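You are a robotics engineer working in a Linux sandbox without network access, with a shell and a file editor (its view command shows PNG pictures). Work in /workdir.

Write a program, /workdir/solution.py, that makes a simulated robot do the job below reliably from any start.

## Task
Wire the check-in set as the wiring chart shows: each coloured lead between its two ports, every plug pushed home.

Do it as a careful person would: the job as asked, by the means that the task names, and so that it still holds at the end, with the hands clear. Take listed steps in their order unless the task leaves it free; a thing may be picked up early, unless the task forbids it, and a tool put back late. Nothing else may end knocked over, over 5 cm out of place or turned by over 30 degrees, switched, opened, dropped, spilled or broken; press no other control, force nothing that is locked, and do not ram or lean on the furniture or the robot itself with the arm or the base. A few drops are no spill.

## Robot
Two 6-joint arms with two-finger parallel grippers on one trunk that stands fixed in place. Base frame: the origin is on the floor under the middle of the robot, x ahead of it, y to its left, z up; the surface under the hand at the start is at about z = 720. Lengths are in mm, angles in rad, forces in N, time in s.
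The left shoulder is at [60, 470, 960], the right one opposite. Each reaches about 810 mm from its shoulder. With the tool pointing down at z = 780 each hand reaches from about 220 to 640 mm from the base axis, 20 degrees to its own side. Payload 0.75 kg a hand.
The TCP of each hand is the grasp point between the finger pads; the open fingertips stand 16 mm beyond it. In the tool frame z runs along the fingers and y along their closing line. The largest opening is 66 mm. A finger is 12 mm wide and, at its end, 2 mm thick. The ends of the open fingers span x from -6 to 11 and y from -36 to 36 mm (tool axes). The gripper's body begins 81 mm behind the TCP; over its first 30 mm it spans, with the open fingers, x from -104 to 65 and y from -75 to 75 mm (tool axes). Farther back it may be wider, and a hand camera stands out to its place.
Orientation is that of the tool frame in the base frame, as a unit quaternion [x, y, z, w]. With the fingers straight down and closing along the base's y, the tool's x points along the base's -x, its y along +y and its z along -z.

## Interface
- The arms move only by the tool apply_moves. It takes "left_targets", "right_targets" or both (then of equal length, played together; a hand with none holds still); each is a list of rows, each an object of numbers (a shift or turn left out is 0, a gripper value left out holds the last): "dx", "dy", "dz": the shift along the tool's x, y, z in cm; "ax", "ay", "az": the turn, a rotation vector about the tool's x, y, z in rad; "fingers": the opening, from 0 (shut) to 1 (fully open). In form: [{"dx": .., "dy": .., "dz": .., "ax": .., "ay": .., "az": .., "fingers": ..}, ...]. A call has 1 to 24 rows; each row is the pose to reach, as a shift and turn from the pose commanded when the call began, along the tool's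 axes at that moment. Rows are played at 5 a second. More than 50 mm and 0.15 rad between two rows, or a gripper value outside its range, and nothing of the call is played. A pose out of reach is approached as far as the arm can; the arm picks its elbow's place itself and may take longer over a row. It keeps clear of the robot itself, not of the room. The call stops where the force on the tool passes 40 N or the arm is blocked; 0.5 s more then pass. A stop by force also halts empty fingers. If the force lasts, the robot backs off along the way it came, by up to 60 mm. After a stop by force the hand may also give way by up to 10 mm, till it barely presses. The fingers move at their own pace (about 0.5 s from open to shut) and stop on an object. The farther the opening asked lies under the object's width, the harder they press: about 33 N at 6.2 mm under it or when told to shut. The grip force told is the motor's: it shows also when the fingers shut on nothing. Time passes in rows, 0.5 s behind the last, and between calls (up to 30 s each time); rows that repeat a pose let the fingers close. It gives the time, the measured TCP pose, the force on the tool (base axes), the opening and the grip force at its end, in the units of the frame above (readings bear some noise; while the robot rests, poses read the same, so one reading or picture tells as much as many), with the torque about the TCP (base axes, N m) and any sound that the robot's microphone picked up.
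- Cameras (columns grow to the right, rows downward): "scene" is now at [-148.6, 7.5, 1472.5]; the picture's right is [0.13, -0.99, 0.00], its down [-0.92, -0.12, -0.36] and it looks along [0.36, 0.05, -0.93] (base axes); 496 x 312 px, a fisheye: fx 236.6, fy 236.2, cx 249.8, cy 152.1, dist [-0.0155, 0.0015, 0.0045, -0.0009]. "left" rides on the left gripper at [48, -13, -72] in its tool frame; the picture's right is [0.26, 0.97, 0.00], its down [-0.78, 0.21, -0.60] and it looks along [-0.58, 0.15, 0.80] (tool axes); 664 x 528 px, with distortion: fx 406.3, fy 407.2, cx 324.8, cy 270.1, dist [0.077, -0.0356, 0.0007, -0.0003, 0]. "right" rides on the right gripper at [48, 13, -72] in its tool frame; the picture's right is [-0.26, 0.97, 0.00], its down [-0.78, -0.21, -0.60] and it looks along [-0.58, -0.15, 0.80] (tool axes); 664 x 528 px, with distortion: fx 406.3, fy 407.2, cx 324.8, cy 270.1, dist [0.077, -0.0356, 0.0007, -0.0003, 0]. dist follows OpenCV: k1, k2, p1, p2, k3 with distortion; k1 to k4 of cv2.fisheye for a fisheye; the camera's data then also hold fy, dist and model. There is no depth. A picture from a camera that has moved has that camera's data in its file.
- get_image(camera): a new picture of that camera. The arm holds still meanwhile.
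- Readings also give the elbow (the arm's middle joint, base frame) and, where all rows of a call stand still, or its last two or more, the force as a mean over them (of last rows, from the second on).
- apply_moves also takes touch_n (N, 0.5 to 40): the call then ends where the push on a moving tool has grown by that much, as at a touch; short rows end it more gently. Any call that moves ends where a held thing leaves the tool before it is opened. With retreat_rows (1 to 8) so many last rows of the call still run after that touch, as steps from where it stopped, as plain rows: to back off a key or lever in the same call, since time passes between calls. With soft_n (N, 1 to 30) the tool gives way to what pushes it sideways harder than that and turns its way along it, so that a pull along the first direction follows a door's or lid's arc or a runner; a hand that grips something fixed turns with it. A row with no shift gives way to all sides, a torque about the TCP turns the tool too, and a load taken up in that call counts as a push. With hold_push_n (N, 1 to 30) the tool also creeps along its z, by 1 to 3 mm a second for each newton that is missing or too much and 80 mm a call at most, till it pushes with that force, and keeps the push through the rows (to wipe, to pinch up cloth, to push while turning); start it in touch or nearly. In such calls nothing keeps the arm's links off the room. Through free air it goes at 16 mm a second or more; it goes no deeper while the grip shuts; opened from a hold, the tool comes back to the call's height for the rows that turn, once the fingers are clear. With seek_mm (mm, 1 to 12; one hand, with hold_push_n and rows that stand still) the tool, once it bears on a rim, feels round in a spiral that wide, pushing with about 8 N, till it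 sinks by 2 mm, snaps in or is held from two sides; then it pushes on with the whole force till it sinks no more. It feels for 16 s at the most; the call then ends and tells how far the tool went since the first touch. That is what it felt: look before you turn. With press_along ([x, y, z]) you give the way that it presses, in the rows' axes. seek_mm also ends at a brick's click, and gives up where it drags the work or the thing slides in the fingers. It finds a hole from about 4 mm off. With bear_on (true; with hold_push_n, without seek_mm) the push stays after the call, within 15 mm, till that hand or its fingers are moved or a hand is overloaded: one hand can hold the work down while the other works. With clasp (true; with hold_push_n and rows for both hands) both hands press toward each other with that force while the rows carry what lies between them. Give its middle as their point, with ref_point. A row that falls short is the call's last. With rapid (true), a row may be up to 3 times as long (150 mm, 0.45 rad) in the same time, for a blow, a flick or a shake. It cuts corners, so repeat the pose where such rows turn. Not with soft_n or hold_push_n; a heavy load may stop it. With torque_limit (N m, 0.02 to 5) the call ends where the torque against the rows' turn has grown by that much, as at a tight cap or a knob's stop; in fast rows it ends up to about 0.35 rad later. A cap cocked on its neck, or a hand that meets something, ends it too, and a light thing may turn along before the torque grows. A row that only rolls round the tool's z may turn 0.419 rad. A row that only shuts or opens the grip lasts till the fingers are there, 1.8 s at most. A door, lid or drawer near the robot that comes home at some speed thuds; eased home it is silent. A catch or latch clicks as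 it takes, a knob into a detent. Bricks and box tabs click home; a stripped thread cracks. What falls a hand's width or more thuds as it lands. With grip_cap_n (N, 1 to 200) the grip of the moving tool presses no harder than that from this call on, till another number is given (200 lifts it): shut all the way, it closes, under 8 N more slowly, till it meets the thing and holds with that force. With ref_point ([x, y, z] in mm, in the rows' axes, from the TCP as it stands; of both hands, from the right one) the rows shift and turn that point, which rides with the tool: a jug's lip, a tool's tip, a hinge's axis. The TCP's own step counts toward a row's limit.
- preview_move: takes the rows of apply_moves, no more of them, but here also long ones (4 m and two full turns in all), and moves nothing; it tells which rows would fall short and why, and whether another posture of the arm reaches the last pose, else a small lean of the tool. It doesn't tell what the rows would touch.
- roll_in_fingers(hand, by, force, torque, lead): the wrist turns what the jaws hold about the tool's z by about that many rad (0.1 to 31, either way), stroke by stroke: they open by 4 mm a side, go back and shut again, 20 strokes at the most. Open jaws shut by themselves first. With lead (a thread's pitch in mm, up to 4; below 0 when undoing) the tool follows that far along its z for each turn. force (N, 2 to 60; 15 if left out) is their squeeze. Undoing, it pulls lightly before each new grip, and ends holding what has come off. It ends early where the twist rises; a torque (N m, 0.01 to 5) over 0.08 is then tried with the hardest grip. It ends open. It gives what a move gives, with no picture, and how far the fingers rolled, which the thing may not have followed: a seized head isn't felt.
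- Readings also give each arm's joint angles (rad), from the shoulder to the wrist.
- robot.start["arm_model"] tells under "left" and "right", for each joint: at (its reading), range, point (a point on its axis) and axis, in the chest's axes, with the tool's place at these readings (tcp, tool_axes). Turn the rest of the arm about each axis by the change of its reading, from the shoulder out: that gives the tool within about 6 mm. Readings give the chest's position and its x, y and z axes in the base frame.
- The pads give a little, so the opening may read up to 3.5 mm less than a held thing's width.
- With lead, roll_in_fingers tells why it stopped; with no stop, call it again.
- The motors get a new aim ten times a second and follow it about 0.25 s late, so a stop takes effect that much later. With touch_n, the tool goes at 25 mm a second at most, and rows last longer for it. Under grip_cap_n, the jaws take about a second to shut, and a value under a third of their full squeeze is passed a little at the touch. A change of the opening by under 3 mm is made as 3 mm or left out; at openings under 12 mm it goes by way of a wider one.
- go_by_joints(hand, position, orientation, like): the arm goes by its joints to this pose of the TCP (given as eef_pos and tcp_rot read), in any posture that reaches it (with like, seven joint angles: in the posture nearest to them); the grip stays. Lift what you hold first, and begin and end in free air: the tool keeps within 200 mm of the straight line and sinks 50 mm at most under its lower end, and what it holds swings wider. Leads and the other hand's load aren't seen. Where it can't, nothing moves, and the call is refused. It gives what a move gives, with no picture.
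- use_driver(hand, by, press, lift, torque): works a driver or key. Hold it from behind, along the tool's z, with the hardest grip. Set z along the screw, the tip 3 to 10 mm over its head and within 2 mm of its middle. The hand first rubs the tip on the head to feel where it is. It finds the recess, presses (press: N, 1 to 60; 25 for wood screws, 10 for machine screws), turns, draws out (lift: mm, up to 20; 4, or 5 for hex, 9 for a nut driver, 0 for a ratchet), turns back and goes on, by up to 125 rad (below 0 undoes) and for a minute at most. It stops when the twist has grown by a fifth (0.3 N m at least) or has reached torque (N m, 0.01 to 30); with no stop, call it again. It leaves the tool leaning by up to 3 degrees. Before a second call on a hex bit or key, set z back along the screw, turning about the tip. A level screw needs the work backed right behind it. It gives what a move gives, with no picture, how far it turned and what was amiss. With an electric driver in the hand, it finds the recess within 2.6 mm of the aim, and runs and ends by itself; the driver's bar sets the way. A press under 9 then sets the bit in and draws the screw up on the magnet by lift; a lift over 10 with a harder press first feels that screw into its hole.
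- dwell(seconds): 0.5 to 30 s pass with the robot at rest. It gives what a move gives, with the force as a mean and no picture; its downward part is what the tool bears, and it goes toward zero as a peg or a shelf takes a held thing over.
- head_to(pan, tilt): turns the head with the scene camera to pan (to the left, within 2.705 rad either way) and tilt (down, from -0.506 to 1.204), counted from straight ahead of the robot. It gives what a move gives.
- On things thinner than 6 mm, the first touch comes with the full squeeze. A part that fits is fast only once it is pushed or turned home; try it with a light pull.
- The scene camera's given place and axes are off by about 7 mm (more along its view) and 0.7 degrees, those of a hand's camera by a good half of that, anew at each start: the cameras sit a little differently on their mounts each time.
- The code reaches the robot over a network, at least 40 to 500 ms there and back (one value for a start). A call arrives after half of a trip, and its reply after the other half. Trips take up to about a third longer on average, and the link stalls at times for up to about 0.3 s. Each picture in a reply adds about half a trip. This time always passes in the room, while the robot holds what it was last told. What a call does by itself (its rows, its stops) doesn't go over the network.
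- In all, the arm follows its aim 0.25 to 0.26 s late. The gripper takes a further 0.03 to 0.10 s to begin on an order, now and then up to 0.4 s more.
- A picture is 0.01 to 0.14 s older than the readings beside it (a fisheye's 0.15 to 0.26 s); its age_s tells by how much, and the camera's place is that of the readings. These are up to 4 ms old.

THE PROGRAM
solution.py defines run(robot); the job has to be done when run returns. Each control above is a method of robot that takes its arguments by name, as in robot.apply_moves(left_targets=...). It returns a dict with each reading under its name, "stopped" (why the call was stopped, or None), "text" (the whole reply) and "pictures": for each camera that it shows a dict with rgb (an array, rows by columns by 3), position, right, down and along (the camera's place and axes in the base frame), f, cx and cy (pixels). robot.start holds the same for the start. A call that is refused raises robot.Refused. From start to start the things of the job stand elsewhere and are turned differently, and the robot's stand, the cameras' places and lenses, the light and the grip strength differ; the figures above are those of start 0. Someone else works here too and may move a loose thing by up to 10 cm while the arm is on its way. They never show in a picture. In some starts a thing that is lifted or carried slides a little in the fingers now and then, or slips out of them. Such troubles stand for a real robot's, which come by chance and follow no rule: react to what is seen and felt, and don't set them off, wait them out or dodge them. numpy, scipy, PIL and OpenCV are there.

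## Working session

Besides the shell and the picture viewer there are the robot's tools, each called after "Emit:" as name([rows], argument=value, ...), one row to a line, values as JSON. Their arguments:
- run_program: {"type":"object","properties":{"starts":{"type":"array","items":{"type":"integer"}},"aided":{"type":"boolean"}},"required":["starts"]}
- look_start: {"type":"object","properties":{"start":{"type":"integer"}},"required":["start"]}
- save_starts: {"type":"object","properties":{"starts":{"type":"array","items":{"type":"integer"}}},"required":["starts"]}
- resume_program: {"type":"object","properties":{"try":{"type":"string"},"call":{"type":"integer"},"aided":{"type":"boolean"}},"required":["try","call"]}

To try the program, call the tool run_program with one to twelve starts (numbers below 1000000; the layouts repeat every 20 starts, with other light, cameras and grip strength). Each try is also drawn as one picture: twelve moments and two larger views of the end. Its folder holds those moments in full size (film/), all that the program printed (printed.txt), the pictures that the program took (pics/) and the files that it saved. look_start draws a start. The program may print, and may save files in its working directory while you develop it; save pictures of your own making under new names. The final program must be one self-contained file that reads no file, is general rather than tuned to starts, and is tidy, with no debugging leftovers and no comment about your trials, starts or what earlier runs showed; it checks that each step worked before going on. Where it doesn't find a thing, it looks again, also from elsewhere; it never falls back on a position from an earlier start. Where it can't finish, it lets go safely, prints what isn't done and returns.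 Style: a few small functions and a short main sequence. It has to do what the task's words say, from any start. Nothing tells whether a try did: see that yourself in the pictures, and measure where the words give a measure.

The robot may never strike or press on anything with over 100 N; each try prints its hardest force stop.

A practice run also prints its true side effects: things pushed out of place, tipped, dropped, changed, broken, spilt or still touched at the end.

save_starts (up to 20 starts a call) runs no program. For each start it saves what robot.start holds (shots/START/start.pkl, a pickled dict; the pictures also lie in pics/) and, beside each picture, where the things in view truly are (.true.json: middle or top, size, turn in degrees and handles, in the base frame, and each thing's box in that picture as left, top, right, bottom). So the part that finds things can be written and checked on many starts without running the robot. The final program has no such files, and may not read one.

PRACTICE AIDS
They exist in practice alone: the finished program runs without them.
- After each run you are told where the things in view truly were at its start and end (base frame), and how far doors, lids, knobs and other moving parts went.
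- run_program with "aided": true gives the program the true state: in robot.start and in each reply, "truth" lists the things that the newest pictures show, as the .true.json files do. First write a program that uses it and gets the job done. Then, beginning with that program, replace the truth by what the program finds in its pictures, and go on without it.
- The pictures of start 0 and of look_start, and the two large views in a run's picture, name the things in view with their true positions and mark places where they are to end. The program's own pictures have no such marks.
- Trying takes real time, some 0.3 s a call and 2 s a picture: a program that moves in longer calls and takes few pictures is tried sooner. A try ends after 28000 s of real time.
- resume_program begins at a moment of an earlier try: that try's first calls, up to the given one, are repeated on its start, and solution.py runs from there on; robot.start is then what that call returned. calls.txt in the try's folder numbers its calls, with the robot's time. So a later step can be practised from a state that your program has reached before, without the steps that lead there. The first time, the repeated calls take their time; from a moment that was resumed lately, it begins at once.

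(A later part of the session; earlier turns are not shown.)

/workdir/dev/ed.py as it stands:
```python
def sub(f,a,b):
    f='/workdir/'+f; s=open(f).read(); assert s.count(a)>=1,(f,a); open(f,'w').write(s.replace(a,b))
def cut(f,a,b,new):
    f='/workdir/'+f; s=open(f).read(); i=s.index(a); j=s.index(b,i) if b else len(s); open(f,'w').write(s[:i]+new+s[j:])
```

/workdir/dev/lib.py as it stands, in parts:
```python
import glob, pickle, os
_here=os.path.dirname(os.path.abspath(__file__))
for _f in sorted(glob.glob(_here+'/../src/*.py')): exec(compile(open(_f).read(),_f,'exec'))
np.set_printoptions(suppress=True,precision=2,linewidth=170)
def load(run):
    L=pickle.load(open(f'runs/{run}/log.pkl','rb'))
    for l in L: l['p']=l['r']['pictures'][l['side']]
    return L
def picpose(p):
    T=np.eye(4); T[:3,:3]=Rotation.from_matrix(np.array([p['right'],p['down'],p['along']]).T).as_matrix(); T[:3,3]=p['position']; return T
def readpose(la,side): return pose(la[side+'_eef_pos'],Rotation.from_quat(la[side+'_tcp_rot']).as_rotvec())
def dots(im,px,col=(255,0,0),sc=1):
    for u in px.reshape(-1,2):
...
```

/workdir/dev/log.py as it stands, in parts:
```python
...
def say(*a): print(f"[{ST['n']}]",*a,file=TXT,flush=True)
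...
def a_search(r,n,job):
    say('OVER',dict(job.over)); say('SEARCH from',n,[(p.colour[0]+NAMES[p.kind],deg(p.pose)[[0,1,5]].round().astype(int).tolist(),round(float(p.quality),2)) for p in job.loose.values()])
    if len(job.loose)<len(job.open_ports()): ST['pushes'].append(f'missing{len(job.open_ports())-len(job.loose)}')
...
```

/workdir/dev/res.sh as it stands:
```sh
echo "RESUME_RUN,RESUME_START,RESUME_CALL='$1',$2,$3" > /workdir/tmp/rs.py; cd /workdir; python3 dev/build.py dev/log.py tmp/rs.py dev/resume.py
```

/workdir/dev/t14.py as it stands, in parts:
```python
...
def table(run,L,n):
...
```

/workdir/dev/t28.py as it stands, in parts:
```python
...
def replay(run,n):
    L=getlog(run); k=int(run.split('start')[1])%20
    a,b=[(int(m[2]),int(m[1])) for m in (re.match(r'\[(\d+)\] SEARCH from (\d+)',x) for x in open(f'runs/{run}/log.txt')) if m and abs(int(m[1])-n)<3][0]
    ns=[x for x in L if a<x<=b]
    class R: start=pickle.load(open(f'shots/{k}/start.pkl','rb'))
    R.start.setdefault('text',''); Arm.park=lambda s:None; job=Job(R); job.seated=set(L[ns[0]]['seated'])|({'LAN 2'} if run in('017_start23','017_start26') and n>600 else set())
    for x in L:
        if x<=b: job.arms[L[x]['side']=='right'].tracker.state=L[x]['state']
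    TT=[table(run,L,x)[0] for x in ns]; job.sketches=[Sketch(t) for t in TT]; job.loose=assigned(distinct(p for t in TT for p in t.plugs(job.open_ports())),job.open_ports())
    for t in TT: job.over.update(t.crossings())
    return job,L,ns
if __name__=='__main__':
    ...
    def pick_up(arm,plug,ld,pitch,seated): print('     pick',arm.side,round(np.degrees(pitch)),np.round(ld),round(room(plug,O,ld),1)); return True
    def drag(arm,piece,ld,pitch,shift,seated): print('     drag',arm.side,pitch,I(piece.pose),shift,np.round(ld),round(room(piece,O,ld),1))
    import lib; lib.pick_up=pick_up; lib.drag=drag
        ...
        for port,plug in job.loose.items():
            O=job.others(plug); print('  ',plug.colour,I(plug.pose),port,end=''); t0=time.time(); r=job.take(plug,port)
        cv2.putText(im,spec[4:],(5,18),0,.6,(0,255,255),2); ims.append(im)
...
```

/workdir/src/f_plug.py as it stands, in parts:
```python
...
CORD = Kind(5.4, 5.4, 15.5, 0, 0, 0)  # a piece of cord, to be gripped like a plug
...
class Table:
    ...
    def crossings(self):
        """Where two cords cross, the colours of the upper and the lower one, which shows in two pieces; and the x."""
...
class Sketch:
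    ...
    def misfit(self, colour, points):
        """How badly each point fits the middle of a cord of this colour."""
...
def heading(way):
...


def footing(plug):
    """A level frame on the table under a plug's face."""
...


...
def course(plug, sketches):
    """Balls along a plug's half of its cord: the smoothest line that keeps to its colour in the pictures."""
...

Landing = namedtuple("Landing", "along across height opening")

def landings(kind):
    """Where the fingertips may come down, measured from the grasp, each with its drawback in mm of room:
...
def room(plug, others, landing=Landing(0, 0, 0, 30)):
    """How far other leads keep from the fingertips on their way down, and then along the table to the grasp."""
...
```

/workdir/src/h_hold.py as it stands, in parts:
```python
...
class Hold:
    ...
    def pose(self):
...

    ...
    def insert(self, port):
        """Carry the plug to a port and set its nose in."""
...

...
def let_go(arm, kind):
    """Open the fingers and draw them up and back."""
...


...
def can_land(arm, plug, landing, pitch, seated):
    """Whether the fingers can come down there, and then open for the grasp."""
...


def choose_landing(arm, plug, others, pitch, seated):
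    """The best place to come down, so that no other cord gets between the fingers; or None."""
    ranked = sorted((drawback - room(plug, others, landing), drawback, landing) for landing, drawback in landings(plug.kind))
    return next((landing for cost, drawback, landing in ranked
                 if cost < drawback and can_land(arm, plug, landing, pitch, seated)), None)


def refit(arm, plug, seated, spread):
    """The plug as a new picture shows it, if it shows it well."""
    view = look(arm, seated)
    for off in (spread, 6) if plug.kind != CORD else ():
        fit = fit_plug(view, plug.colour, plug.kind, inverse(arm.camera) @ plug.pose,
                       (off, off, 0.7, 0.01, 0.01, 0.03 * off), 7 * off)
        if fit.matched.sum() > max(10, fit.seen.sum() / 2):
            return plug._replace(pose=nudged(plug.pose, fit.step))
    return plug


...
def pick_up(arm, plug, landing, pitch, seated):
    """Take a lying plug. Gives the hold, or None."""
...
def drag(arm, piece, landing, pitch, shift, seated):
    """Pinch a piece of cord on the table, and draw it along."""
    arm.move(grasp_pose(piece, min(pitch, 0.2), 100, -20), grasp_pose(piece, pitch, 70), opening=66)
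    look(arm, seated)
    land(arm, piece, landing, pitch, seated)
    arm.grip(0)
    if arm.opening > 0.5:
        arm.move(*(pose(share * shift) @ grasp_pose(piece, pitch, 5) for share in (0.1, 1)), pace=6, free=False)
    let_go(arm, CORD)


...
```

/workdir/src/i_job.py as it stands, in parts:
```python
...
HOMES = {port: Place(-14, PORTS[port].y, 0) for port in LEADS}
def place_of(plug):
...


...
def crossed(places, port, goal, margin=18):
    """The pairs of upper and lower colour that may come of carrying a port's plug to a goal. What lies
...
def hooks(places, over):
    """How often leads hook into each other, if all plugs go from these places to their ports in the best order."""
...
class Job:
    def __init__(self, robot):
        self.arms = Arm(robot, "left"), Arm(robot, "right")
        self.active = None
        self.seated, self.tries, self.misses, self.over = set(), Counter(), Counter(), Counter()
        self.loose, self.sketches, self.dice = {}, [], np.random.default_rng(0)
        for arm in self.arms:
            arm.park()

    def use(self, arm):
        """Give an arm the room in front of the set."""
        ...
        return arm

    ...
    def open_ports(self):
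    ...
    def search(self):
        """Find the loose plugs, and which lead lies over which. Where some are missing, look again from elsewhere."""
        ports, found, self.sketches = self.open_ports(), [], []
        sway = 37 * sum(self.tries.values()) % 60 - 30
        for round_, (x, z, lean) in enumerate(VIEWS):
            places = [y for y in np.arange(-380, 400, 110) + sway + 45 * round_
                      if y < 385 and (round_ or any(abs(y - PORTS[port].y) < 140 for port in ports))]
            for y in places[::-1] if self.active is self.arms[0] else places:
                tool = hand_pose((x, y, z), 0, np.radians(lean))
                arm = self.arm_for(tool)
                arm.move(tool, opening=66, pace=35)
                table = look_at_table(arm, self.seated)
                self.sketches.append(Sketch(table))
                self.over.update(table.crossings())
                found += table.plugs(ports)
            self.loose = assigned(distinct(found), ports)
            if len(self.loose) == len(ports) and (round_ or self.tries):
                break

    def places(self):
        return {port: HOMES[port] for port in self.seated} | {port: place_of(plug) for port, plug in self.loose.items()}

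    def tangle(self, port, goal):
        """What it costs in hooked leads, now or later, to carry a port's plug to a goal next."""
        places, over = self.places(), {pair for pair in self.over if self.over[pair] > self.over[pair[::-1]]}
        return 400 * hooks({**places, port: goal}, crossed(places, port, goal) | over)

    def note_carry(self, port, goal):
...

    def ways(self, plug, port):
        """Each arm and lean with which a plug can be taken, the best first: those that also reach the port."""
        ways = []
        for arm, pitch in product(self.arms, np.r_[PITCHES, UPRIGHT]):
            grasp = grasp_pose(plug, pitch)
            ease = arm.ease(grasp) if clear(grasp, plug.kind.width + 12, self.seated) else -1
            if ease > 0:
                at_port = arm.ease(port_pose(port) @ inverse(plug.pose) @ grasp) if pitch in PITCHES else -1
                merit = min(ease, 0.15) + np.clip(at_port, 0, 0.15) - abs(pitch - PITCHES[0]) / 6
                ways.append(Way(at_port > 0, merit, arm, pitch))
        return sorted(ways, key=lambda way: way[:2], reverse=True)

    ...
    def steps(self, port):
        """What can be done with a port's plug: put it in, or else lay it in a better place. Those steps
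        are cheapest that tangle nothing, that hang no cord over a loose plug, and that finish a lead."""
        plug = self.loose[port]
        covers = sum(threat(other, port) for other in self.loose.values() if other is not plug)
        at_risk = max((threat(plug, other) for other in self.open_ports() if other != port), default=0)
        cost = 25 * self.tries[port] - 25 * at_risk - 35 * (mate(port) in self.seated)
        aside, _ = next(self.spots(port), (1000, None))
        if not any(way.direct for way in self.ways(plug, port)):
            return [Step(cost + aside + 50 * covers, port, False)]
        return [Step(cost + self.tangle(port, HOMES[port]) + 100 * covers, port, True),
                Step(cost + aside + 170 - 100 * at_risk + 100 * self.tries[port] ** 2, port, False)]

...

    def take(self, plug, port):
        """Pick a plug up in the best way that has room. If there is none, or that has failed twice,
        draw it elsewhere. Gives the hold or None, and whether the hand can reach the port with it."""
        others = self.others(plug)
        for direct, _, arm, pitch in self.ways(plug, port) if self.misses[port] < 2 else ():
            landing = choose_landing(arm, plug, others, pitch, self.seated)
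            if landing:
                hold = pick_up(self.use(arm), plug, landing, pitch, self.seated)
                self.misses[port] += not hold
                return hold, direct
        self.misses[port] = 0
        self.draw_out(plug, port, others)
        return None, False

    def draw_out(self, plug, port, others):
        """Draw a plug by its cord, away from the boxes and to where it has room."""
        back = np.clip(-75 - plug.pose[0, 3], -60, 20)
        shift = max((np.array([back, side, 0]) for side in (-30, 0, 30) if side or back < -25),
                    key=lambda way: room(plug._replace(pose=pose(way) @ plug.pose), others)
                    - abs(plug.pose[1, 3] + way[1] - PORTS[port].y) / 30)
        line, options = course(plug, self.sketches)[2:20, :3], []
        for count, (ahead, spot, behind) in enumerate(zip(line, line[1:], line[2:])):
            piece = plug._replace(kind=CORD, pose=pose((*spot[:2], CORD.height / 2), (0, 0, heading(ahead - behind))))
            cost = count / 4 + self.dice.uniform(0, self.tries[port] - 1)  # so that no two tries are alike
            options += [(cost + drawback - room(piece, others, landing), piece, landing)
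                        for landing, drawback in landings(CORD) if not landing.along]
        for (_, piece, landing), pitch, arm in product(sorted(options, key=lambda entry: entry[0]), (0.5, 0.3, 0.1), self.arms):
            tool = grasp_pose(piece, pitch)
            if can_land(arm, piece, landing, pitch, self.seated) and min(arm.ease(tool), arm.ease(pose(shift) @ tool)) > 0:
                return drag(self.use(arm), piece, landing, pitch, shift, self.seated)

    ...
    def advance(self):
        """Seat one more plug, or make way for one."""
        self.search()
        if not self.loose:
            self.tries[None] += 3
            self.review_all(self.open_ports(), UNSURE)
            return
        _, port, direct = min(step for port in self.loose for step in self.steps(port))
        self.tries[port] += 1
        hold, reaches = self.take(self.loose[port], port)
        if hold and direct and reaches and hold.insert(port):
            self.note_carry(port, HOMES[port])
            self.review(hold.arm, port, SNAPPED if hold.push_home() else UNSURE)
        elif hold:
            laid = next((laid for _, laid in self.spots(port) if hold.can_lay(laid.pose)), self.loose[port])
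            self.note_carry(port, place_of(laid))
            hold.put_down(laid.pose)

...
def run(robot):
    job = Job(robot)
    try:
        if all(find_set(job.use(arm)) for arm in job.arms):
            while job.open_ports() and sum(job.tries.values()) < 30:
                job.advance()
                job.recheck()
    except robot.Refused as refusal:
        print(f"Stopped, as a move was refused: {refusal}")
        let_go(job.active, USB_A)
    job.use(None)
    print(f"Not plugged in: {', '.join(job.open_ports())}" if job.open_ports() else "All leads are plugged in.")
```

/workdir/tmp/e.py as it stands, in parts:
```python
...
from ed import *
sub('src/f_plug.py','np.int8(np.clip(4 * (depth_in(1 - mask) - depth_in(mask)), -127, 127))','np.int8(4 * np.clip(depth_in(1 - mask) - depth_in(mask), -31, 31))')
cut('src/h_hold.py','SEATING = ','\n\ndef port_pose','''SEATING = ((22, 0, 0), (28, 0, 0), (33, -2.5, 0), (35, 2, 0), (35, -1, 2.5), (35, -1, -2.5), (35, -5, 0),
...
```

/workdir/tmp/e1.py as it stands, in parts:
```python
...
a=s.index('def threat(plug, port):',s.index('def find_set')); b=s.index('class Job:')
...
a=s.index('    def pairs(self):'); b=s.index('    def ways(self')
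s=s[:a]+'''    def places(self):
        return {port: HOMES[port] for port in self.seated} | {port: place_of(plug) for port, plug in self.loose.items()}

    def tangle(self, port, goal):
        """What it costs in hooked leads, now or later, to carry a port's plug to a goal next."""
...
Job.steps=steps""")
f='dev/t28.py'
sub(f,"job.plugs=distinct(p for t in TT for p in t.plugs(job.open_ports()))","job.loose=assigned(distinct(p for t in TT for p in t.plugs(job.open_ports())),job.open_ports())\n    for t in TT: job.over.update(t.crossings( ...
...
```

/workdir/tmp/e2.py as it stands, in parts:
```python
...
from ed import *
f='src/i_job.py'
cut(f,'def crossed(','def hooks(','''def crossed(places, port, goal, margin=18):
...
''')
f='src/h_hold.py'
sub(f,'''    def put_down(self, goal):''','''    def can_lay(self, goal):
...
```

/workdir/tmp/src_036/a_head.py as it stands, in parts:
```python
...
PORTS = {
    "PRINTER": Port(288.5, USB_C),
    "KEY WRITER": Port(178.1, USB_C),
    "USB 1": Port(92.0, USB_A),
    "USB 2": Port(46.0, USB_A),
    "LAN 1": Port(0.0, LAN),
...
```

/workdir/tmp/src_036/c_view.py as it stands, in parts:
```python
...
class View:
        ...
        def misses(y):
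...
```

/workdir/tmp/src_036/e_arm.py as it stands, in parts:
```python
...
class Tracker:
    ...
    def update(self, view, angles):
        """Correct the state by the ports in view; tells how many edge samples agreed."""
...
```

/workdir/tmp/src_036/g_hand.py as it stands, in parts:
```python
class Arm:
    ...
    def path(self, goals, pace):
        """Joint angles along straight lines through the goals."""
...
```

View /workdir/tmp/a.png

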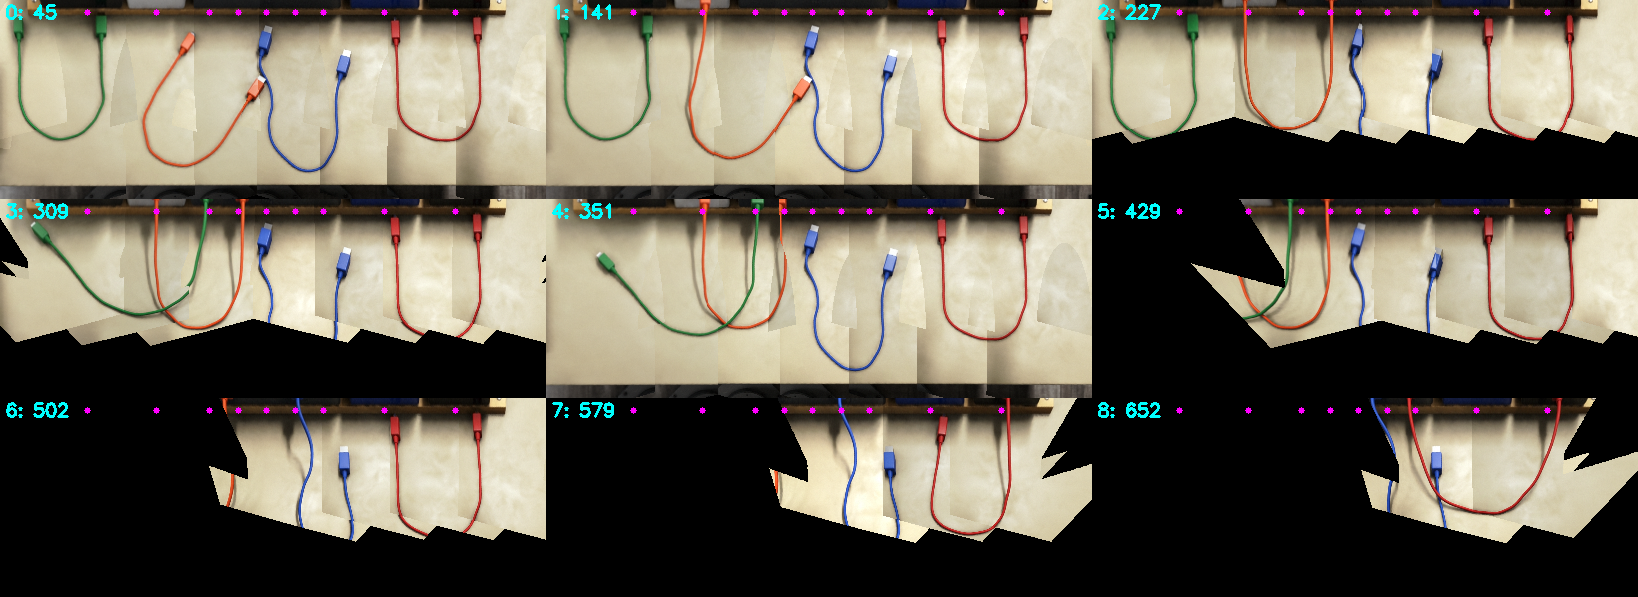

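View /workdir/runs/037_start66/film.png

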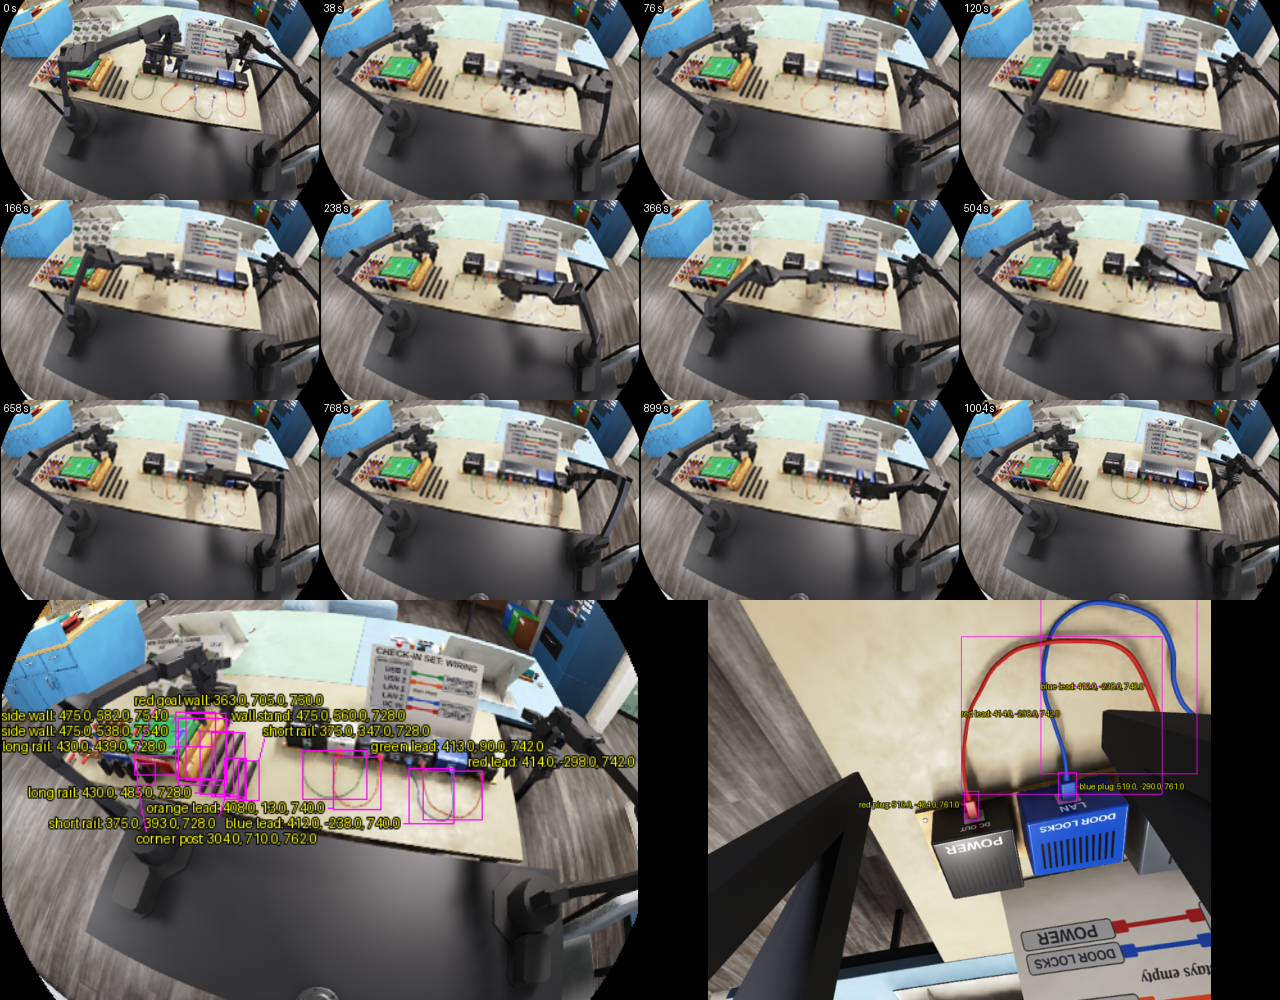

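```bash
cd /workdir && cat dev/res.sh dev/resume.py && cat > tmp/e3.py <<'EOF'
import sys; sys.path.insert(0,'dev')
from ed import *
f='src/i_job.py'
sub(f,"self.seated, self.tries, self.misses, self.over = set(), Counter(), Counter(), Counter()","self.seated, self.over, self.tries, self.misses = set(), set(), Counter(), Counter()")
sub(f,'''        """Find the loose plugs, and which lead lies over which. Where some are missing, look again from elsewhere."""
        ports, found, self.sketches = self.open_ports(), [], []''','''        """Find the loose plugs, and which lead lies over which at the crossing nearest to them.
        Where plugs are missing, look again from elsewhere."""
        ports, found, votes, self.sketches = self.open_ports(), [], Counter(), []''')
sub(f,'''                self.over.update(table.crossings())
''','''                for pair, crossing_x in table.crossings():
                    votes[pair] += 2 ** (crossing_x / 20)
''')
sub(f,'''(round_ or self.tries):
                break
''','''(round_ or self.tries):
                break
        self.note({pair for pair in votes if votes[pair] > votes[pair[::-1]]})

    def note(self, pairs):
        """Keep in mind that of each of these pairs of colours the first one is now on top."""
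        self.over = {pair for pair in self.over | pairs if pair[::-1] not in pairs}
''')
cut(f,'        places, over = self.places(), {pair','    def ways(','''        places = self.places()
        return 400 * hooks({**places, port: goal}, crossed(places, port, goal) | self.over)

''')
sub(f,"self.note_carry(port, HOMES[port])","self.note(crossed(self.places(), port, HOMES[port], 0))")
sub(f,"self.note_carry(port, place_of(laid))","self.note(crossed(self.places(), port, place_of(laid), 0))")
cut(f,'    def take(self','        for (_, piece, landing), pitch, arm in','''    def take(self, plug, port):
        """Pick a plug up in the best way that has room, asking for less room with every try. If there is none,
        or that has failed twice, draw it elsewhere. Gives the hold or None, and whether it reaches the port."""
        others, least = self.others(plug), -3 * max(self.tries[port] - 3, 0)
        for direct, _, arm, pitch in self.ways(plug, port) if self.misses[port] < 2 else ():
            landing = choose_landing(arm, plug, others, least, pitch, self.seated)
            if landing:
                hold = pick_up(self.use(arm), plug, landing, pitch, self.seated)
                self.misses[port] += not hold
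                return hold, direct
        self.misses[port] = 0
        self.draw_out(plug, port, others)
        return None, False

    def draw_out(self, plug, port, others):
        """Draw a plug by its cord or its front end, away from the boxes and to where it has room."""
        def whim():  # so that no two tries are alike
            return self.dice.uniform(0, self.tries[port] - 1)

        back = np.clip(-75 - plug.pose[0, 3], -60, 20)
        shift = max((np.array([back, side, 0]) for side in (-30, 0, 30) if side or back < -25),
                    key=lambda way: room(plug._replace(pose=pose(way) @ plug.pose), others)
                    - abs(plug.pose[1, 3] + way[1] - PORTS[port].y) / 30 + whim())
        options = []
        for piece, cost in handles(plug, self.sketches):
            cost += whim()
            options += [(cost + drawback - room(piece, others, landing), piece, landing)
                        for landing, drawback in landings(piece.kind) if not landing.along]
''')
sub(f,"sum(job.tries.values()) < 30","sum(job.tries.values()) < 40")
f='src/f_plug.py'
sub(f,'''Landing = namedtuple(''','''def handles(plug, sketches):
    """Pieces by which a plug can be drawn along, each with its drawback: its front end, and its cord where that is seen."""
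    for ahead in (-2, 4):
        yield plug._replace(kind=CORD._replace(width=plug.kind.width), pose=footing(plug) @ pose((ahead, 0, CORD.height / 2))), 1.5
    line = course(plug, sketches)[2:20, :3]
    doubts = np.min([sketch.misfit(plug.colour, line) for sketch in sketches], axis=0)
    for count, (ahead, spot, behind) in enumerate(zip(line, line[1:], line[2:])):
        level = pose((*spot[:2], CORD.height / 2), (0, 0, heading(ahead - behind)))
        yield plug._replace(kind=CORD, pose=level), count / 4 + 2 * max(doubts[count + 1] - 3, 0)


Landing = namedtuple(''')
f='src/h_hold.py'
sub(f,'''def choose_landing(arm, plug, others, pitch, seated):
    """The best place to come down, so that no other cord gets between the fingers; or None."""''','''def choose_landing(arm, plug, others, least, pitch, seated):
    """The best place to come down, with at least so much room from other leads; or None."""''')
sub(f,"if cost < drawback and can_land(","if drawback - cost > least and can_land(")
sub(f,"if plug.kind != CORD else ():","if plug.kind.nose_length else ():")
sub(f,'''    """Pinch a piece of cord on the table, and draw it along."""''','''    """Pinch a piece of a lead on the table, and draw it along."""''')
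sub(f,"    let_go(arm, CORD)","    let_go(arm, piece.kind)")
f='dev/log.py'
sub(f,"say('OVER',dict(job.over))","say('OVER',[a[0]+b[0] for a,b in job.over])")
f='dev/t28.py'
sub(f,"\n    for t in TT: job.over.update(t.crossings())","""
    V=Counter()
    for t in TT:
        for p,x in t.crossings(): V[p]+=2**(x/20)
    job.note({p for p in V if V[p]>V[p[::-1]]})""")
sub(f,"print('     drag',arm.side,pitch,","print('     drag',piece.kind.width,arm.side,pitch,")
sub(f,"t0=time.time(); r=job.take(plug,port)","t0=time.time(); job.tries[port]=int(os.environ.get('TRIES',1)); r=job.take(plug,port)")
sub(f,"k=int(run.split('start')[1])%20","k=int(run.split('start')[1]); k=k if os.path.exists(f'shots/{k}') else k%20")
EOF
python3 tmp/e3.py && python3 dev/build.py dev/log.py && grep "SEARCH" runs/037_start65/log.txt | cut -c1-8 | tr '\n' ' '; python3 dev/t28.py 2 037_start65:127 037_start65:319 037_start65:346 037_start65:872 037_start65:889 037_start65:978; TRIES=5 python3 dev/t28.py 2 037_start65:127 037_start65:319 037_start65:346 037_start65:872 037_start65:889 037_start65:978
```

```text
echo "RESUME_RUN,RESUME_START,RESUME_CALL='$1',$2,$3" > /workdir/tmp/rs.py; cd /workdir; python3 dev/build.py dev/log.py tmp/rs.py dev/resume.py
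_run2=run
def run(robot):
    import glob
    class R:
        def __getattr__(s,k): return getattr(robot,k)
    r=R(); r.start=pickle.load(open('/workdir/shots/%d/start.pkl'%RESUME_START,'rb')); r.start.setdefault('text','')
    now=robot.dwell(seconds=0.5)
    _init=Arm.__init__
    def init(a,rob,side): _init(a,rob,side); a.read(now); a.aim=a.angles.copy()
    Arm.__init__=init
    _a=Job.advance; first=[1]
    def adv(job):
        if first: first.pop(); ST['pushes']=[]; job.review_all(job.open_ports(),UNSURE); print('seated',len(job.seated)); job.tries[None]+=1
        _a(job)
    Job.advance=adv
    _run2(r)
def find_set(arm):
    l=[l for l in pickle.load(open('/workdir/runs/%s_start%d/log.pkl'%(RESUME_RUN,RESUME_START),'rb')) if l['side']==arm.side and l['n']<=RESUME_CALL][-1]
    t=arm.tracker; t.mount=l['mount']; t.state=np.r_[l['state'][:9],np.zeros(6)]; t.spread=np.diag(np.r_[1,1,.002,[.002]*6,t.LOCAL]**2); return True
1658 lines
[49] SEA [85] SEA [127] SE [155] SE [233] SE [319] SE [346] SE [375] SE [455] SE [538] SE [563] SE [587] SE [612] SE [639] SE [663] SE [743] SE [795] SE [872] SE [889] SE [911] SE [931] SE [954] SE [978] SE [1000] S [1023] S [1044] S [1065] S [1089] S [1111] S [1149] S 037_start65:127 8 0.5
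   green [-111, 229, 34] PRINTER     pick left 30 [ 0.  0.  0. 30.] 5.0
   orange [-76, -87, -12] USB 2     pick right 30 [ 0.  0.  0. 33.] 5.0
   orange [-46, -33, -36] KEY WRITER     drag 5.4 left 0.5 [-89, -1, -39] [-28.57  30.     0.  ] [ 0.  0.  0. 21.] 5.0
   blue [-74, -166, -6] DOOR LOCKS     pick right 30 [20.  0.  0. 32.] 0.4
   blue [-62, -43, -12] LAN 2     drag 5.4 left 0.5 [-113, -32, -9] [-13.41  30.     0.  ] [ 0.  0.  0. 21.] 5.0
   green [-47, 43, 3] USB 1     pick left 30 [ 0.  0.  0. 33.] 5.0
   red [-10, -229, -34] DC IN     pick right 30 [ 0.  0.  0. 29.] 5.0
   red [-86, -338, -35] POWER     pick right 20 [ 0.  0.  0. 29.] 5.0
037_start65:319 6 0.5
   orange [-76, -87, -12] USB 2     pick right 30 [ 0.  0.  0. 33.] 5.0
   orange [-69, 25, -40] KEY WRITER     drag 5.4 left 0.5 [-186, 87, 1] [ -6.02 -30.     0.  ] [ 0.  0.  0. 21.] 5.0
   blue [-62, -43, -12] LAN 2     pick right 30 [ 0.  0.  0. 32.] 5.0
   blue [-75, -166, -6] DOOR LOCKS     pick right 30 [ 0.  0.  0. 32.] 5.0
   red [-10, -229, -31] DC IN     pick right 30 [ 0.  0.  0. 29.] 5.0
   green [-47, 39, -18] USB 1     drag 16.9 left 0.5 [-43, 38, -18] [-28.08  30.     0.  ] [ 0.  0.  0. 33.] 5.0
037_start65:346 6 0.5
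   orange [-77, -88, -20] USB 2     pick right 30 [ 0.  0.  0. 33.] 5.0
   orange [-99, 51, -45] KEY WRITER     drag 5.4 left 0.5 [-135, 90, -47] [ 20. -30.   0.] [ 0.  0.  0. 21.] -2.7
   blue [-62, -43, -12] LAN 2     pick right 30 [ 0.  0.  0. 32.] 5.0
   blue [-75, -167, -6] DOOR LOCKS     pick right 30 [ 0.  0.  0. 32.] 5.0
   green [-75, 64, -23] USB 1     drag 16.9 left 0.5 [-71, 62, -23] [-0.02 30.    0.  ] [ 0.  0.  0. 33.] 5.0
   red [-10, -229, -31] DC IN     pick right 30 [ 0.  0.  0. 29.] 5.0
037_start65:872 3 0.4
   orange [-102, 74, -51] KEY WRITER     drag 5.4 left 0.3 [-134, 116, -53] [ 20. -30.   0.] [ 0.  0.  0. 21.] -2.7
   green [-76, 85, -28] USB 1     drag 16.9 left 0.5 [-73, 83, -28] [ 1.42 30.    0.  ] [ 0.  0.  0. 33.] 5.0
037_start65:889 3 0.3
   orange [-87, 43, -61] KEY WRITER     drag 5.4 left 0.5 [-186, 132, 7] [ 12.15 -30.     0.  ] [ 0.  0.  0. 21.] 5.0
   green [-61, 50, -35] USB 1     drag 16.9 left 0.5 [-62, 52, -35] [-14.26  30.     0.  ] [ 0 12 12  0] 5.0
037_start65:978 4 0.4
   orange [-87, 85, -33] KEY WRITER     drag 5.4 left 0.5 [-201, 127, 5] [ 12.49 -30.     0.  ] [ 0.  0.  0. 14.] 2.8
   green [-68, 107, 1] USB 1     pick left 30 [ 4.  0.  0. 33.] 0.1
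037_start65:127 8 0.5
   blue [-74, -166, -6] DOOR LOCKS     pick right 30 [20.  0.  0. 32.] 0.4
   blue [-62, -43, -12] LAN 2     pick right 30 [-8.  0.  0. 32.] -1.2
   red [-10, -229, -34] DC IN     pick right 30 [ 0.  0.  0. 29.] 5.0
   red [-86, -338, -35] POWER     pick right 20 [ 0.  0.  0. 29.] 5.0
   green [-47, 43, 3] USB 1     pick left 30 [ 0.  0.  0. 33.] 5.0
   orange [-76, -87, -12] USB 2     pick right 30 [ 0.  0.  0. 33.] 5.0
   orange [-46, -33, -36] KEY WRITER     pick left 35 [-12.   0.   0.  23.] -1.6
   green [-111, 229, 34] PRINTER     pick left 30 [ 0.  0.  0. 30.] 5.0
037_start65:319 6 0.4
   blue [-62, -43, -12] LAN 2     pick right 30 [ 0.  0.  0. 32.] 5.0
   blue [-75, -166, -6] DOOR LOCKS     pick right 30 [ 0.  0.  0. 32.] 5.0
   red [-10, -229, -31] DC IN     pick right 30 [ 0.  0.  0. 29.] 5.0
   green [-47, 39, -18] USB 1     pick left 30 [ 4.  0.  0. 33.] -2.0
   orange [-76, -87, -12] USB 2     pick right 30 [ 0.  0.  0. 33.] 5.0
   orange [-69, 25, -40] KEY WRITER     pick left 30 [20.  0.  0. 30.] -4.7
037_start65:346 6 0.4
   blue [-62, -43, -12] LAN 2     pick right 30 [ 0.  0.  0. 32.] 5.0
   blue [-75, -167, -6] DOOR LOCKS     pick right 30 [ 0.  0.  0. 32.] 5.0
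   red [-10, -229, -31] DC IN     pick right 30 [ 0.  0.  0. 29.] 5.0
   green [-75, 64, -23] USB 1     pick left 30 [ 4.  0.  0. 33.] -1.0
   orange [-77, -88, -20] USB 2     pick right 30 [ 0.  0.  0. 33.] 5.0
   orange [-99, 51, -45] KEY WRITER     pick left 25 [20.  0.  0. 30.] -3.7
037_start65:872 3 0.3
   green [-76, 85, -28] USB 1     pick left 30 [ 4.  0.  0. 33.] -0.8
   orange [-102, 74, -51] KEY WRITER     pick left 25 [20.  0.  0. 30.] -3.9
037_start65:889 3 0.3
   green [-61, 50, -35] USB 1     pick left 30 [ 4.  0.  0. 33.] -2.7
   orange [-87, 43, -61] KEY WRITER     pick left 25 [16.  0.  0. 30.] -4.7
037_start65:978 4 0.4
   green [-68, 107, 1] USB 1     pick left 30 [ 4.  0.  0. 33.] 0.1
   orange [-87, 85, -33] KEY WRITER     pick left 25 [12.  0.  0. 30.] -4.7
```

Emit:
save_starts(starts=[65])

```text
shots/65: start.pkl, pics/000_scene.true.json, pics/000_right.true.json, pics/000_left.true.json
```

```bash
cd /workdir && python3 - <<'EOF'
import sys; sys.path.insert(0,'dev')
from ed import *
f='src/i_job.py'
sub(f,"cost = 25 * self.tries[port] - 25 * at_risk","cost = 20 * self.tries[port] ** 2 - 25 * at_risk")
sub(f,"170 - 100 * at_risk + 100 * self.tries[port] ** 2","170 - 100 * at_risk + 120 * self.tries[port]")
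EOF
grep "DONE" runs/037_start65/log.txt | cut -c1-40 | sed -n 15,22p; sed -n 862,866p runs/037_start65/calls.txt | cut -c1-100; sh dev/res.sh 037 65 864
```

```text
[732] DONE [663] r30 oA [-85, -86, -29] 
[784] DONE [744] r30 rDC [-60, -198, -7]
[865] DONE [796] r25 rDC [-62, -101, 18]
[883] DONE [872] DRAW oC [-102, 74, -51]
[902] DONE [889] DRAW oC [-87, 43, -61] 
[925] DONE [911] DRAW gA [-36, 46, -23] 
[946] DONE [931] DRAW oC [-87, 85, -33] 
[969] DONE [954] DRAW oC [-87, 85, -32] 
862 1254.4 s apply_moves
863 1256.8 s apply_moves
864 1258.1 s apply_moves
865 1258.4 s get_image
866 1260.7 s apply_moves
1682 lines
```

Emit:
resume_program(try="037_start65", call=865, aided=true)

```text
start 65: the program ran to its end; ended at 1711 s after 347 calls; force stops 7, the hardest at 50 N; side effects: none; picture: runs/039_start65/film.png
truly, at the start (base frame, mm): green lead middle [262.0, 72.0, 724.0]; green plug middle [355.0, 173.0, 725.0], turned -69.0 degrees; green plug middle [378.0, 38.0, 725.0], turned -71.0 degrees; orange lead middle [290.0, -43.0, 724.0]; orange plug middle [401.0, -14.0, 726.0], turned -111.0 degrees; orange plug middle [391.0, -134.0, 725.0], turned -108.0 degrees; blue lead middle [289.0, -138.0, 723.0]; blue plug middle [409.0, -84.0, 727.0], turned -96.0 degrees; blue plug middle [394.0, -215.0, 727.0], turned -96.0 degrees; red lead middle [322.0, -272.0, 723.0]; red plug middle [458.0, -272.0, 726.0], turned -125.0 degrees; red plug middle [382.0, -380.0, 726.0], turned -125.0 degrees; short rail middle [325.0, 397.0, 728.0], turned 0.0 degrees; short rail middle [325.0, 443.0, 728.0], turned 0.0 degrees; long rail middle [380.0, 489.0, 728.0], turned 0.0 degrees
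truly, at the end (base frame, mm): green lead middle [363.0, 143.0, 741.0]; green plug middle [466.0, 42.0, 761.0], turned -90.0 degrees; orange lead middle [359.0, 55.0, 739.0]; orange plug middle [466.0, 128.0, 761.0], turned -91.0 degrees; orange plug middle [466.0, -4.0, 761.0], turned -91.0 degrees; blue lead middle [360.0, -155.0, 739.0]; red lead middle [365.0, -255.0, 741.0]; red plug middle [466.0, -142.0, 761.0], turned -90.0 degrees; red plug middle [466.0, -354.0, 761.0], turned -90.0 degrees; short rail middle [325.0, 397.0, 728.0], turned 0.0 degrees; short rail middle [325.0, 443.0, 728.0], turned 0.0 degrees; long rail middle [380.0, 489.0, 728.0], turned 0.0 degrees; long rail middle [380.0, 535.0, 728.0], turned 0.0 degrees; side wall middle [425.0, 588.0, 754.0], turned 0.0 degrees; side wall middle [425.0, 632.0, 754.0], turned 0.0 degrees; wall stand middle [425.0, 610.0, 728.0], turned -90.0 degrees
seated 6
[36] DRAW oC [-102, 74, -51] drag l0.5 [-208, 145, 7] by [ 20. -30.] L(0,0,21)r5 w0.0
[59] DRAW oC [-102, 74, -51] drag l0.5 [-213, 142, 14] by [ 20. -30.] L(0,0,21)r5 w0.0
[86] DRAW oC [-102, 74, -51] drag l0.3 [-133, 117, -54] by [ 20. -30.] L(0,0,21)r-3 w3.3
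[105] DRAW gA [-58, 47, -37] drag l0.5 [-60, 48, -37] by [-16.6  30. ] L(12,12,0)r4 w16.1
[127] DRAW oC [-98, 68, -57] drag l0.5 [-199, 141, 18] by [20. 30.] L(0,0,21)r5 w2.6
[150] l25 oC [-89, 80, -64] L(16,0,0,30)r-5 put
[185] l30 gA [-73, 107, -16] f0.6 in@10 ok@22-35ss/0.9,-0.5 x-0.3 USB 1
[259] l30 oC [-46, 177, 0] f0.0 in@15 ok@22-35s/0.9,-0.3 x0.1 KEY WRITER
review x-0.3 x0.3 x-0.3 x-0.5 x-0.1 x-0.1 x-1.0 x-0.6
All leads are plugged in.
calls 346 t 1710.4 cpu 30 MB 180
```

```bash
cd /workdir && awk -F'[][]' '$2>=30 && $2<=86' runs/039_start65/log.txt | grep -v "STEP\|creep" | cut -c1-200; python3 - <<'EOF'
import pickle
L=pickle.load(open('/workdir/runs/039_start65/log.pkl','rb')); print([l['n'] for l in L if 25<l['n']<90])
EOF
python3 dev/v.py 039_start65 3 0.8 0 32 38 42 45 61 68
```

```text
[36] OVER ['rb']
[36] SEARCH from 27 [('gA', [-77, 85, -28], 0.81), ('oC', [-102, 74, -51], 0.87)]
[41]    REPLY left hand out of reach, approached as far as the arm can: row 1 (row 1: the arm would meet the robot's body; short by 7.0 mm and 0.0 rad)
[42]    REPLY left hand out of reach, approached as far as the arm can: row 1 (row 1: the arm would meet the robot's body; short by 21.0 mm and 0.017 rad)
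[43]   refit (13, 24) [-0.  0.  0.  0.  0.  0.] tips [-3.6  1.7 57.2]
[44]    REPLY left hand out of reach, approached as far as the arm can: row 1 (row 1: the arm would meet the robot's body; short by 7.0 mm and 0.017 rad)
[45]   refit (13, 24) [-0.  0.  0.  0.  0.  0.] tips [-3.7  1.8 57. ]
[46]    REPLY left hand out of reach, approached as far as the arm can: row 1 (row 1: the arm would meet the robot's body; short by 7.0 mm and 0.017 rad)
[47]   refit (13, 24) [-0.  0.  0.  0.  0.  0.] tips [-3.8  2.  56.9]
[48]    REPLY left hand out of reach, approached as far as the arm can: row 1 (row 1: the arm would meet the robot's body; short by 7.0 mm and 0.017 rad)
[49]   refit (13, 24) [-0.  0.  0.  0.  0.  0.] tips [-3.8  2.2 56.7]
[51]    REPLY left hand out of reach, approached as far as the arm can: row 1 (row 1: the arm would meet the robot's body; short by 4.0 mm and 0.0 rad)
[53] [36] DRAW oC [-102, 74, -51]
[53] DONE [36] DRAW oC [-102, 74, -51] drag l0.5 [-208, 145, 7] by [ 20. -30.] L(0,0,21)r5 w0.0
[59] OVER ['rb']
[59] SEARCH from 53 [('gA', [-76, 85, -27], 0.82), ('oC', [-102, 74, -51], 0.78)]
[63]    REPLY left hand out of reach, approached as far as the arm can: row 1 (row 1: the arm would meet the robot's body; short by 6.0 mm and 0.0 rad)
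[64]    REPLY left hand out of reach, approached as far as the arm can: row 1 (row 1: the arm would meet the robot's body; short by 24.0 mm and 0.0 rad)
[65]   refit (19, 33) [0. 0. 0. 0. 0. 0.] tips [-4.5  0.7 58.6]
[66]    REPLY left hand out of reach, approached as far as the arm can: row 1 (row 1: the arm would meet the robot's body; short by 12.0 mm and 0.017 rad)
[67]   refit (19, 33) [0. 0. 0. 0. 0. 0.] tips [-4.6  1.  58.4]
[68]    REPLY left hand out of reach, approached as far as the arm can: row 1 (row 1: the arm would meet the robot's body; short by 12.0 mm and 0.017 rad)
[69]   refit (19, 33) [0. 0. 0. 0. 0. 0.] tips [-4.7  1.1 58.2]
[70]    REPLY left hand out of reach, approached as far as the arm can: row 1 (row 1: the arm would meet the robot's body; short by 12.0 mm and 0.017 rad)
[71]   refit (19, 33) [0. 0. 0. 0. 0. 0.] tips [-4.7  1.2 58. ]
[72]    REPLY left hand out of reach, approached as far as the arm can: row 1 (row 1: the arm would meet the robot's body; short by 3.0 mm and 0.0 rad)
[73]    REPLY left hand out of reach, approached as far as the arm can: row 1 (row 1: the arm would meet the robot's body; short by 4.0 mm and 0.0 rad)
[74]    REPLY left hand out of reach, approached as far as the arm can: row 1 (row 1: the arm would meet the robot's body; short by 4.0 mm and 0.0 rad)
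[75]    REPLY left hand out of reach, approached as far as the arm can: row 3 (row 3: the arm would meet the robot's body; short by 3.0 mm and 0.0 rad)
[76]    REPLY left hand out of reach, approached as far as the arm can: row 4 (row 4: the arm would meet the robot's body; short by 3.0 mm and 0.0 rad)
[77]    REPLY left hand out of reach, approached as far as the arm can: row 1 (row 1: the arm would meet the robot's body; short by 3.0 mm and 0.0 rad)
[78] [59] DRAW oC [-102, 74, -51]
[78] DONE [59] DRAW oC [-102, 74, -51] drag l0.5 [-213, 142, 14] by [ 20. -30.] L(0,0,21)r5 w0.0
[86] OVER ['rb']
[86] SEARCH from 78 [('gA', [-77, 85, -28], 0.78), ('oC', [-102, 74, -51], 0.91)]
[27, 29, 31, 33, 36, 39, 43, 45, 47, 49, 55, 57, 59, 61, 65, 67, 69, 71, 80, 82, 84, 86, 88]
```

View /workdir/tmp/a.png

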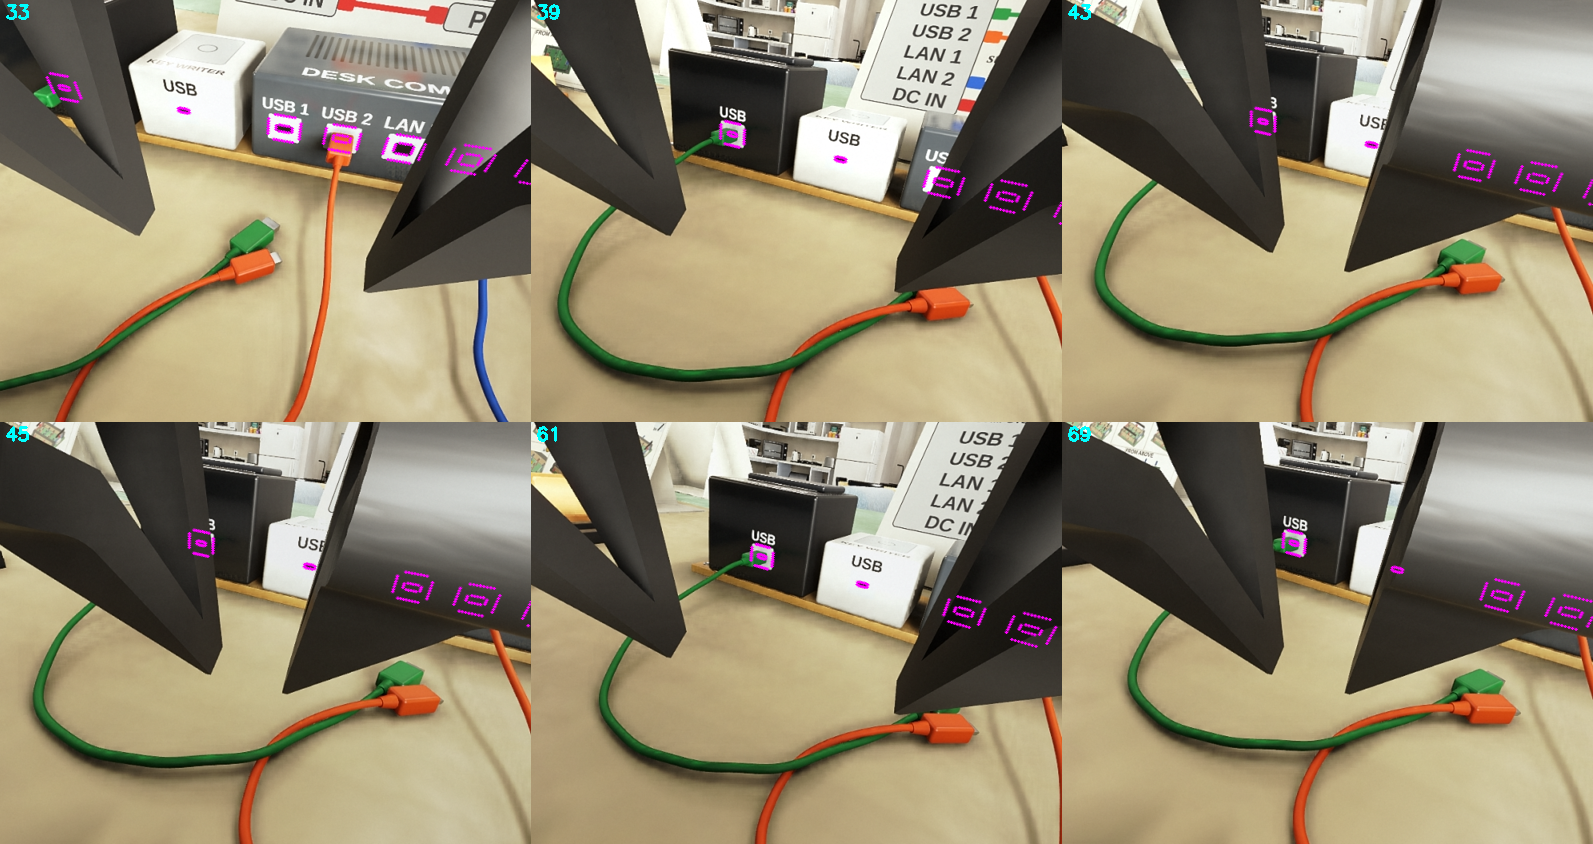

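```bash
cd /workdir && cat src/e_arm.py | sed -n 1,75p; grep -c "robot's body" runs/0[23]*/log.txt | grep -v ":0"; grep -h "out of reach" runs/0[23]*/log.txt | grep -o "(row [0-9]*: [^;]*" | sed 's/row [0-9]*: //' | sort | uniq -c
```

```text
# ---------------------------------------------------------------- the arms

class Chain:
    """The joints of one arm, in the base frame, as its readings tell them."""

    def __init__(self, start, side):
        model = start["arm_model"][side]
        self.used = [k for k, (low, high) in enumerate(model["range"]) if high > low]
        self.zero, self.axes, self.points, self.limits = (
            np.array(model[key], float)[self.used] for key in ("at", "axis", "point", "range"))
        self.chest = pose(start["chest position"], Rotation.from_matrix(np.array(start["chest axes"]).T).as_rotvec())
        self.tool = pose(model["tcp"], Rotation.from_matrix(np.array(model["tool_axes"]).T).as_rotvec())

    def forward(self, angles):
        matrix = self.chest
        for axis, point, turn in zip(self.axes, self.points, angles - self.zero):
            joint = pose(turn=unit(axis) * turn)
            joint[:3, 3] = point - joint[:3, :3] @ point
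            matrix = matrix @ joint
        return matrix @ self.tool

    def solve(self, target, angles):
        scale = np.r_[1, 1, 1, 200, 200, 200]
        for _ in range(30):
            miss, slopes = jacobian(lambda a: vector(inverse(target) @ self.forward(a)) * scale, angles)
            if np.linalg.norm(miss) < 0.01:
                break
            step = np.linalg.solve(slopes.T @ slopes + np.eye(6), slopes.T @ miss)
            angles = angles - step / max(1, abs(step).max() / 0.3)
        return angles


def camera_pose(picture):
    axes = np.array([picture["right"], picture["down"], picture["along"]]).T
    return pose(picture["position"], Rotation.from_matrix(axes).as_rotvec())


class Tracker:
    """Where an arm's tool truly is in the set's frame. A Kalman filter, fed by pictures of the
    ports, holds the set's place (x, y, turn), six joint offsets and six local leftovers."""

    LOCAL = np.r_[[1.5] * 3, [0.005] * 3]

    def __init__(self, chain, mount):
        self.chain, self.mount = chain, mount
        self.state = np.r_[500.0, -70.0, np.zeros(13)]
        self.spread = np.diag(np.r_[60, 70, 0.04, 0.015, 0.008, 0.008, 0.04, 0.04, 0.04, self.LOCAL] ** 2)
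        self.last = None

    def base(self, state):
        return pose((state[0], state[1], TABLE_Z), (0, 0, state[2]))

    def tool(self, angles, state=None):
        state = self.state if state is None else state
        return nudged(inverse(self.base(state)) @ self.chain.forward(angles + state[3:9]), state[9:])

    def angles_for(self, tool, angles):
        target = self.base(self.state) @ tool @ inverse(pose(self.state[9:12], self.state[12:]))
        return self.chain.solve(target, angles + self.state[3:9]) - self.state[3:9]

    def expect(self, angles):
        """The camera's expected pose, its slopes by the state, and its spread."""
        if self.last is not None:
            keep = np.r_[np.ones(9), np.full(6, 0.96 * np.exp(-np.linalg.norm(angles - self.last) / 0.5))]
            self.state = self.state * keep
            self.spread = self.spread * np.outer(keep, keep) + np.diag(
                np.r_[np.full(9, 1e-8), (1 - keep[9:] ** 2) * self.LOCAL ** 2])
        self.last = angles
        camera = self.tool(angles) @ self.mount
        slopes = jacobian(lambda s: vector(inverse(camera) @ self.tool(angles, s) @ self.mount), self.state)[1]
        return camera, slopes, slopes @ self.spread @ slopes.T

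    def update(self, view, angles):
        """Correct the state by the ports in view; tells how many edge samples agreed."""
runs/037_start65/log.txt:59
runs/039_start65/log.txt:17
      1 (joint 4 at its end (1 is at the shoulder)
      2 (the arm would meet the other arm
     76 (the arm would meet the robot's body
```

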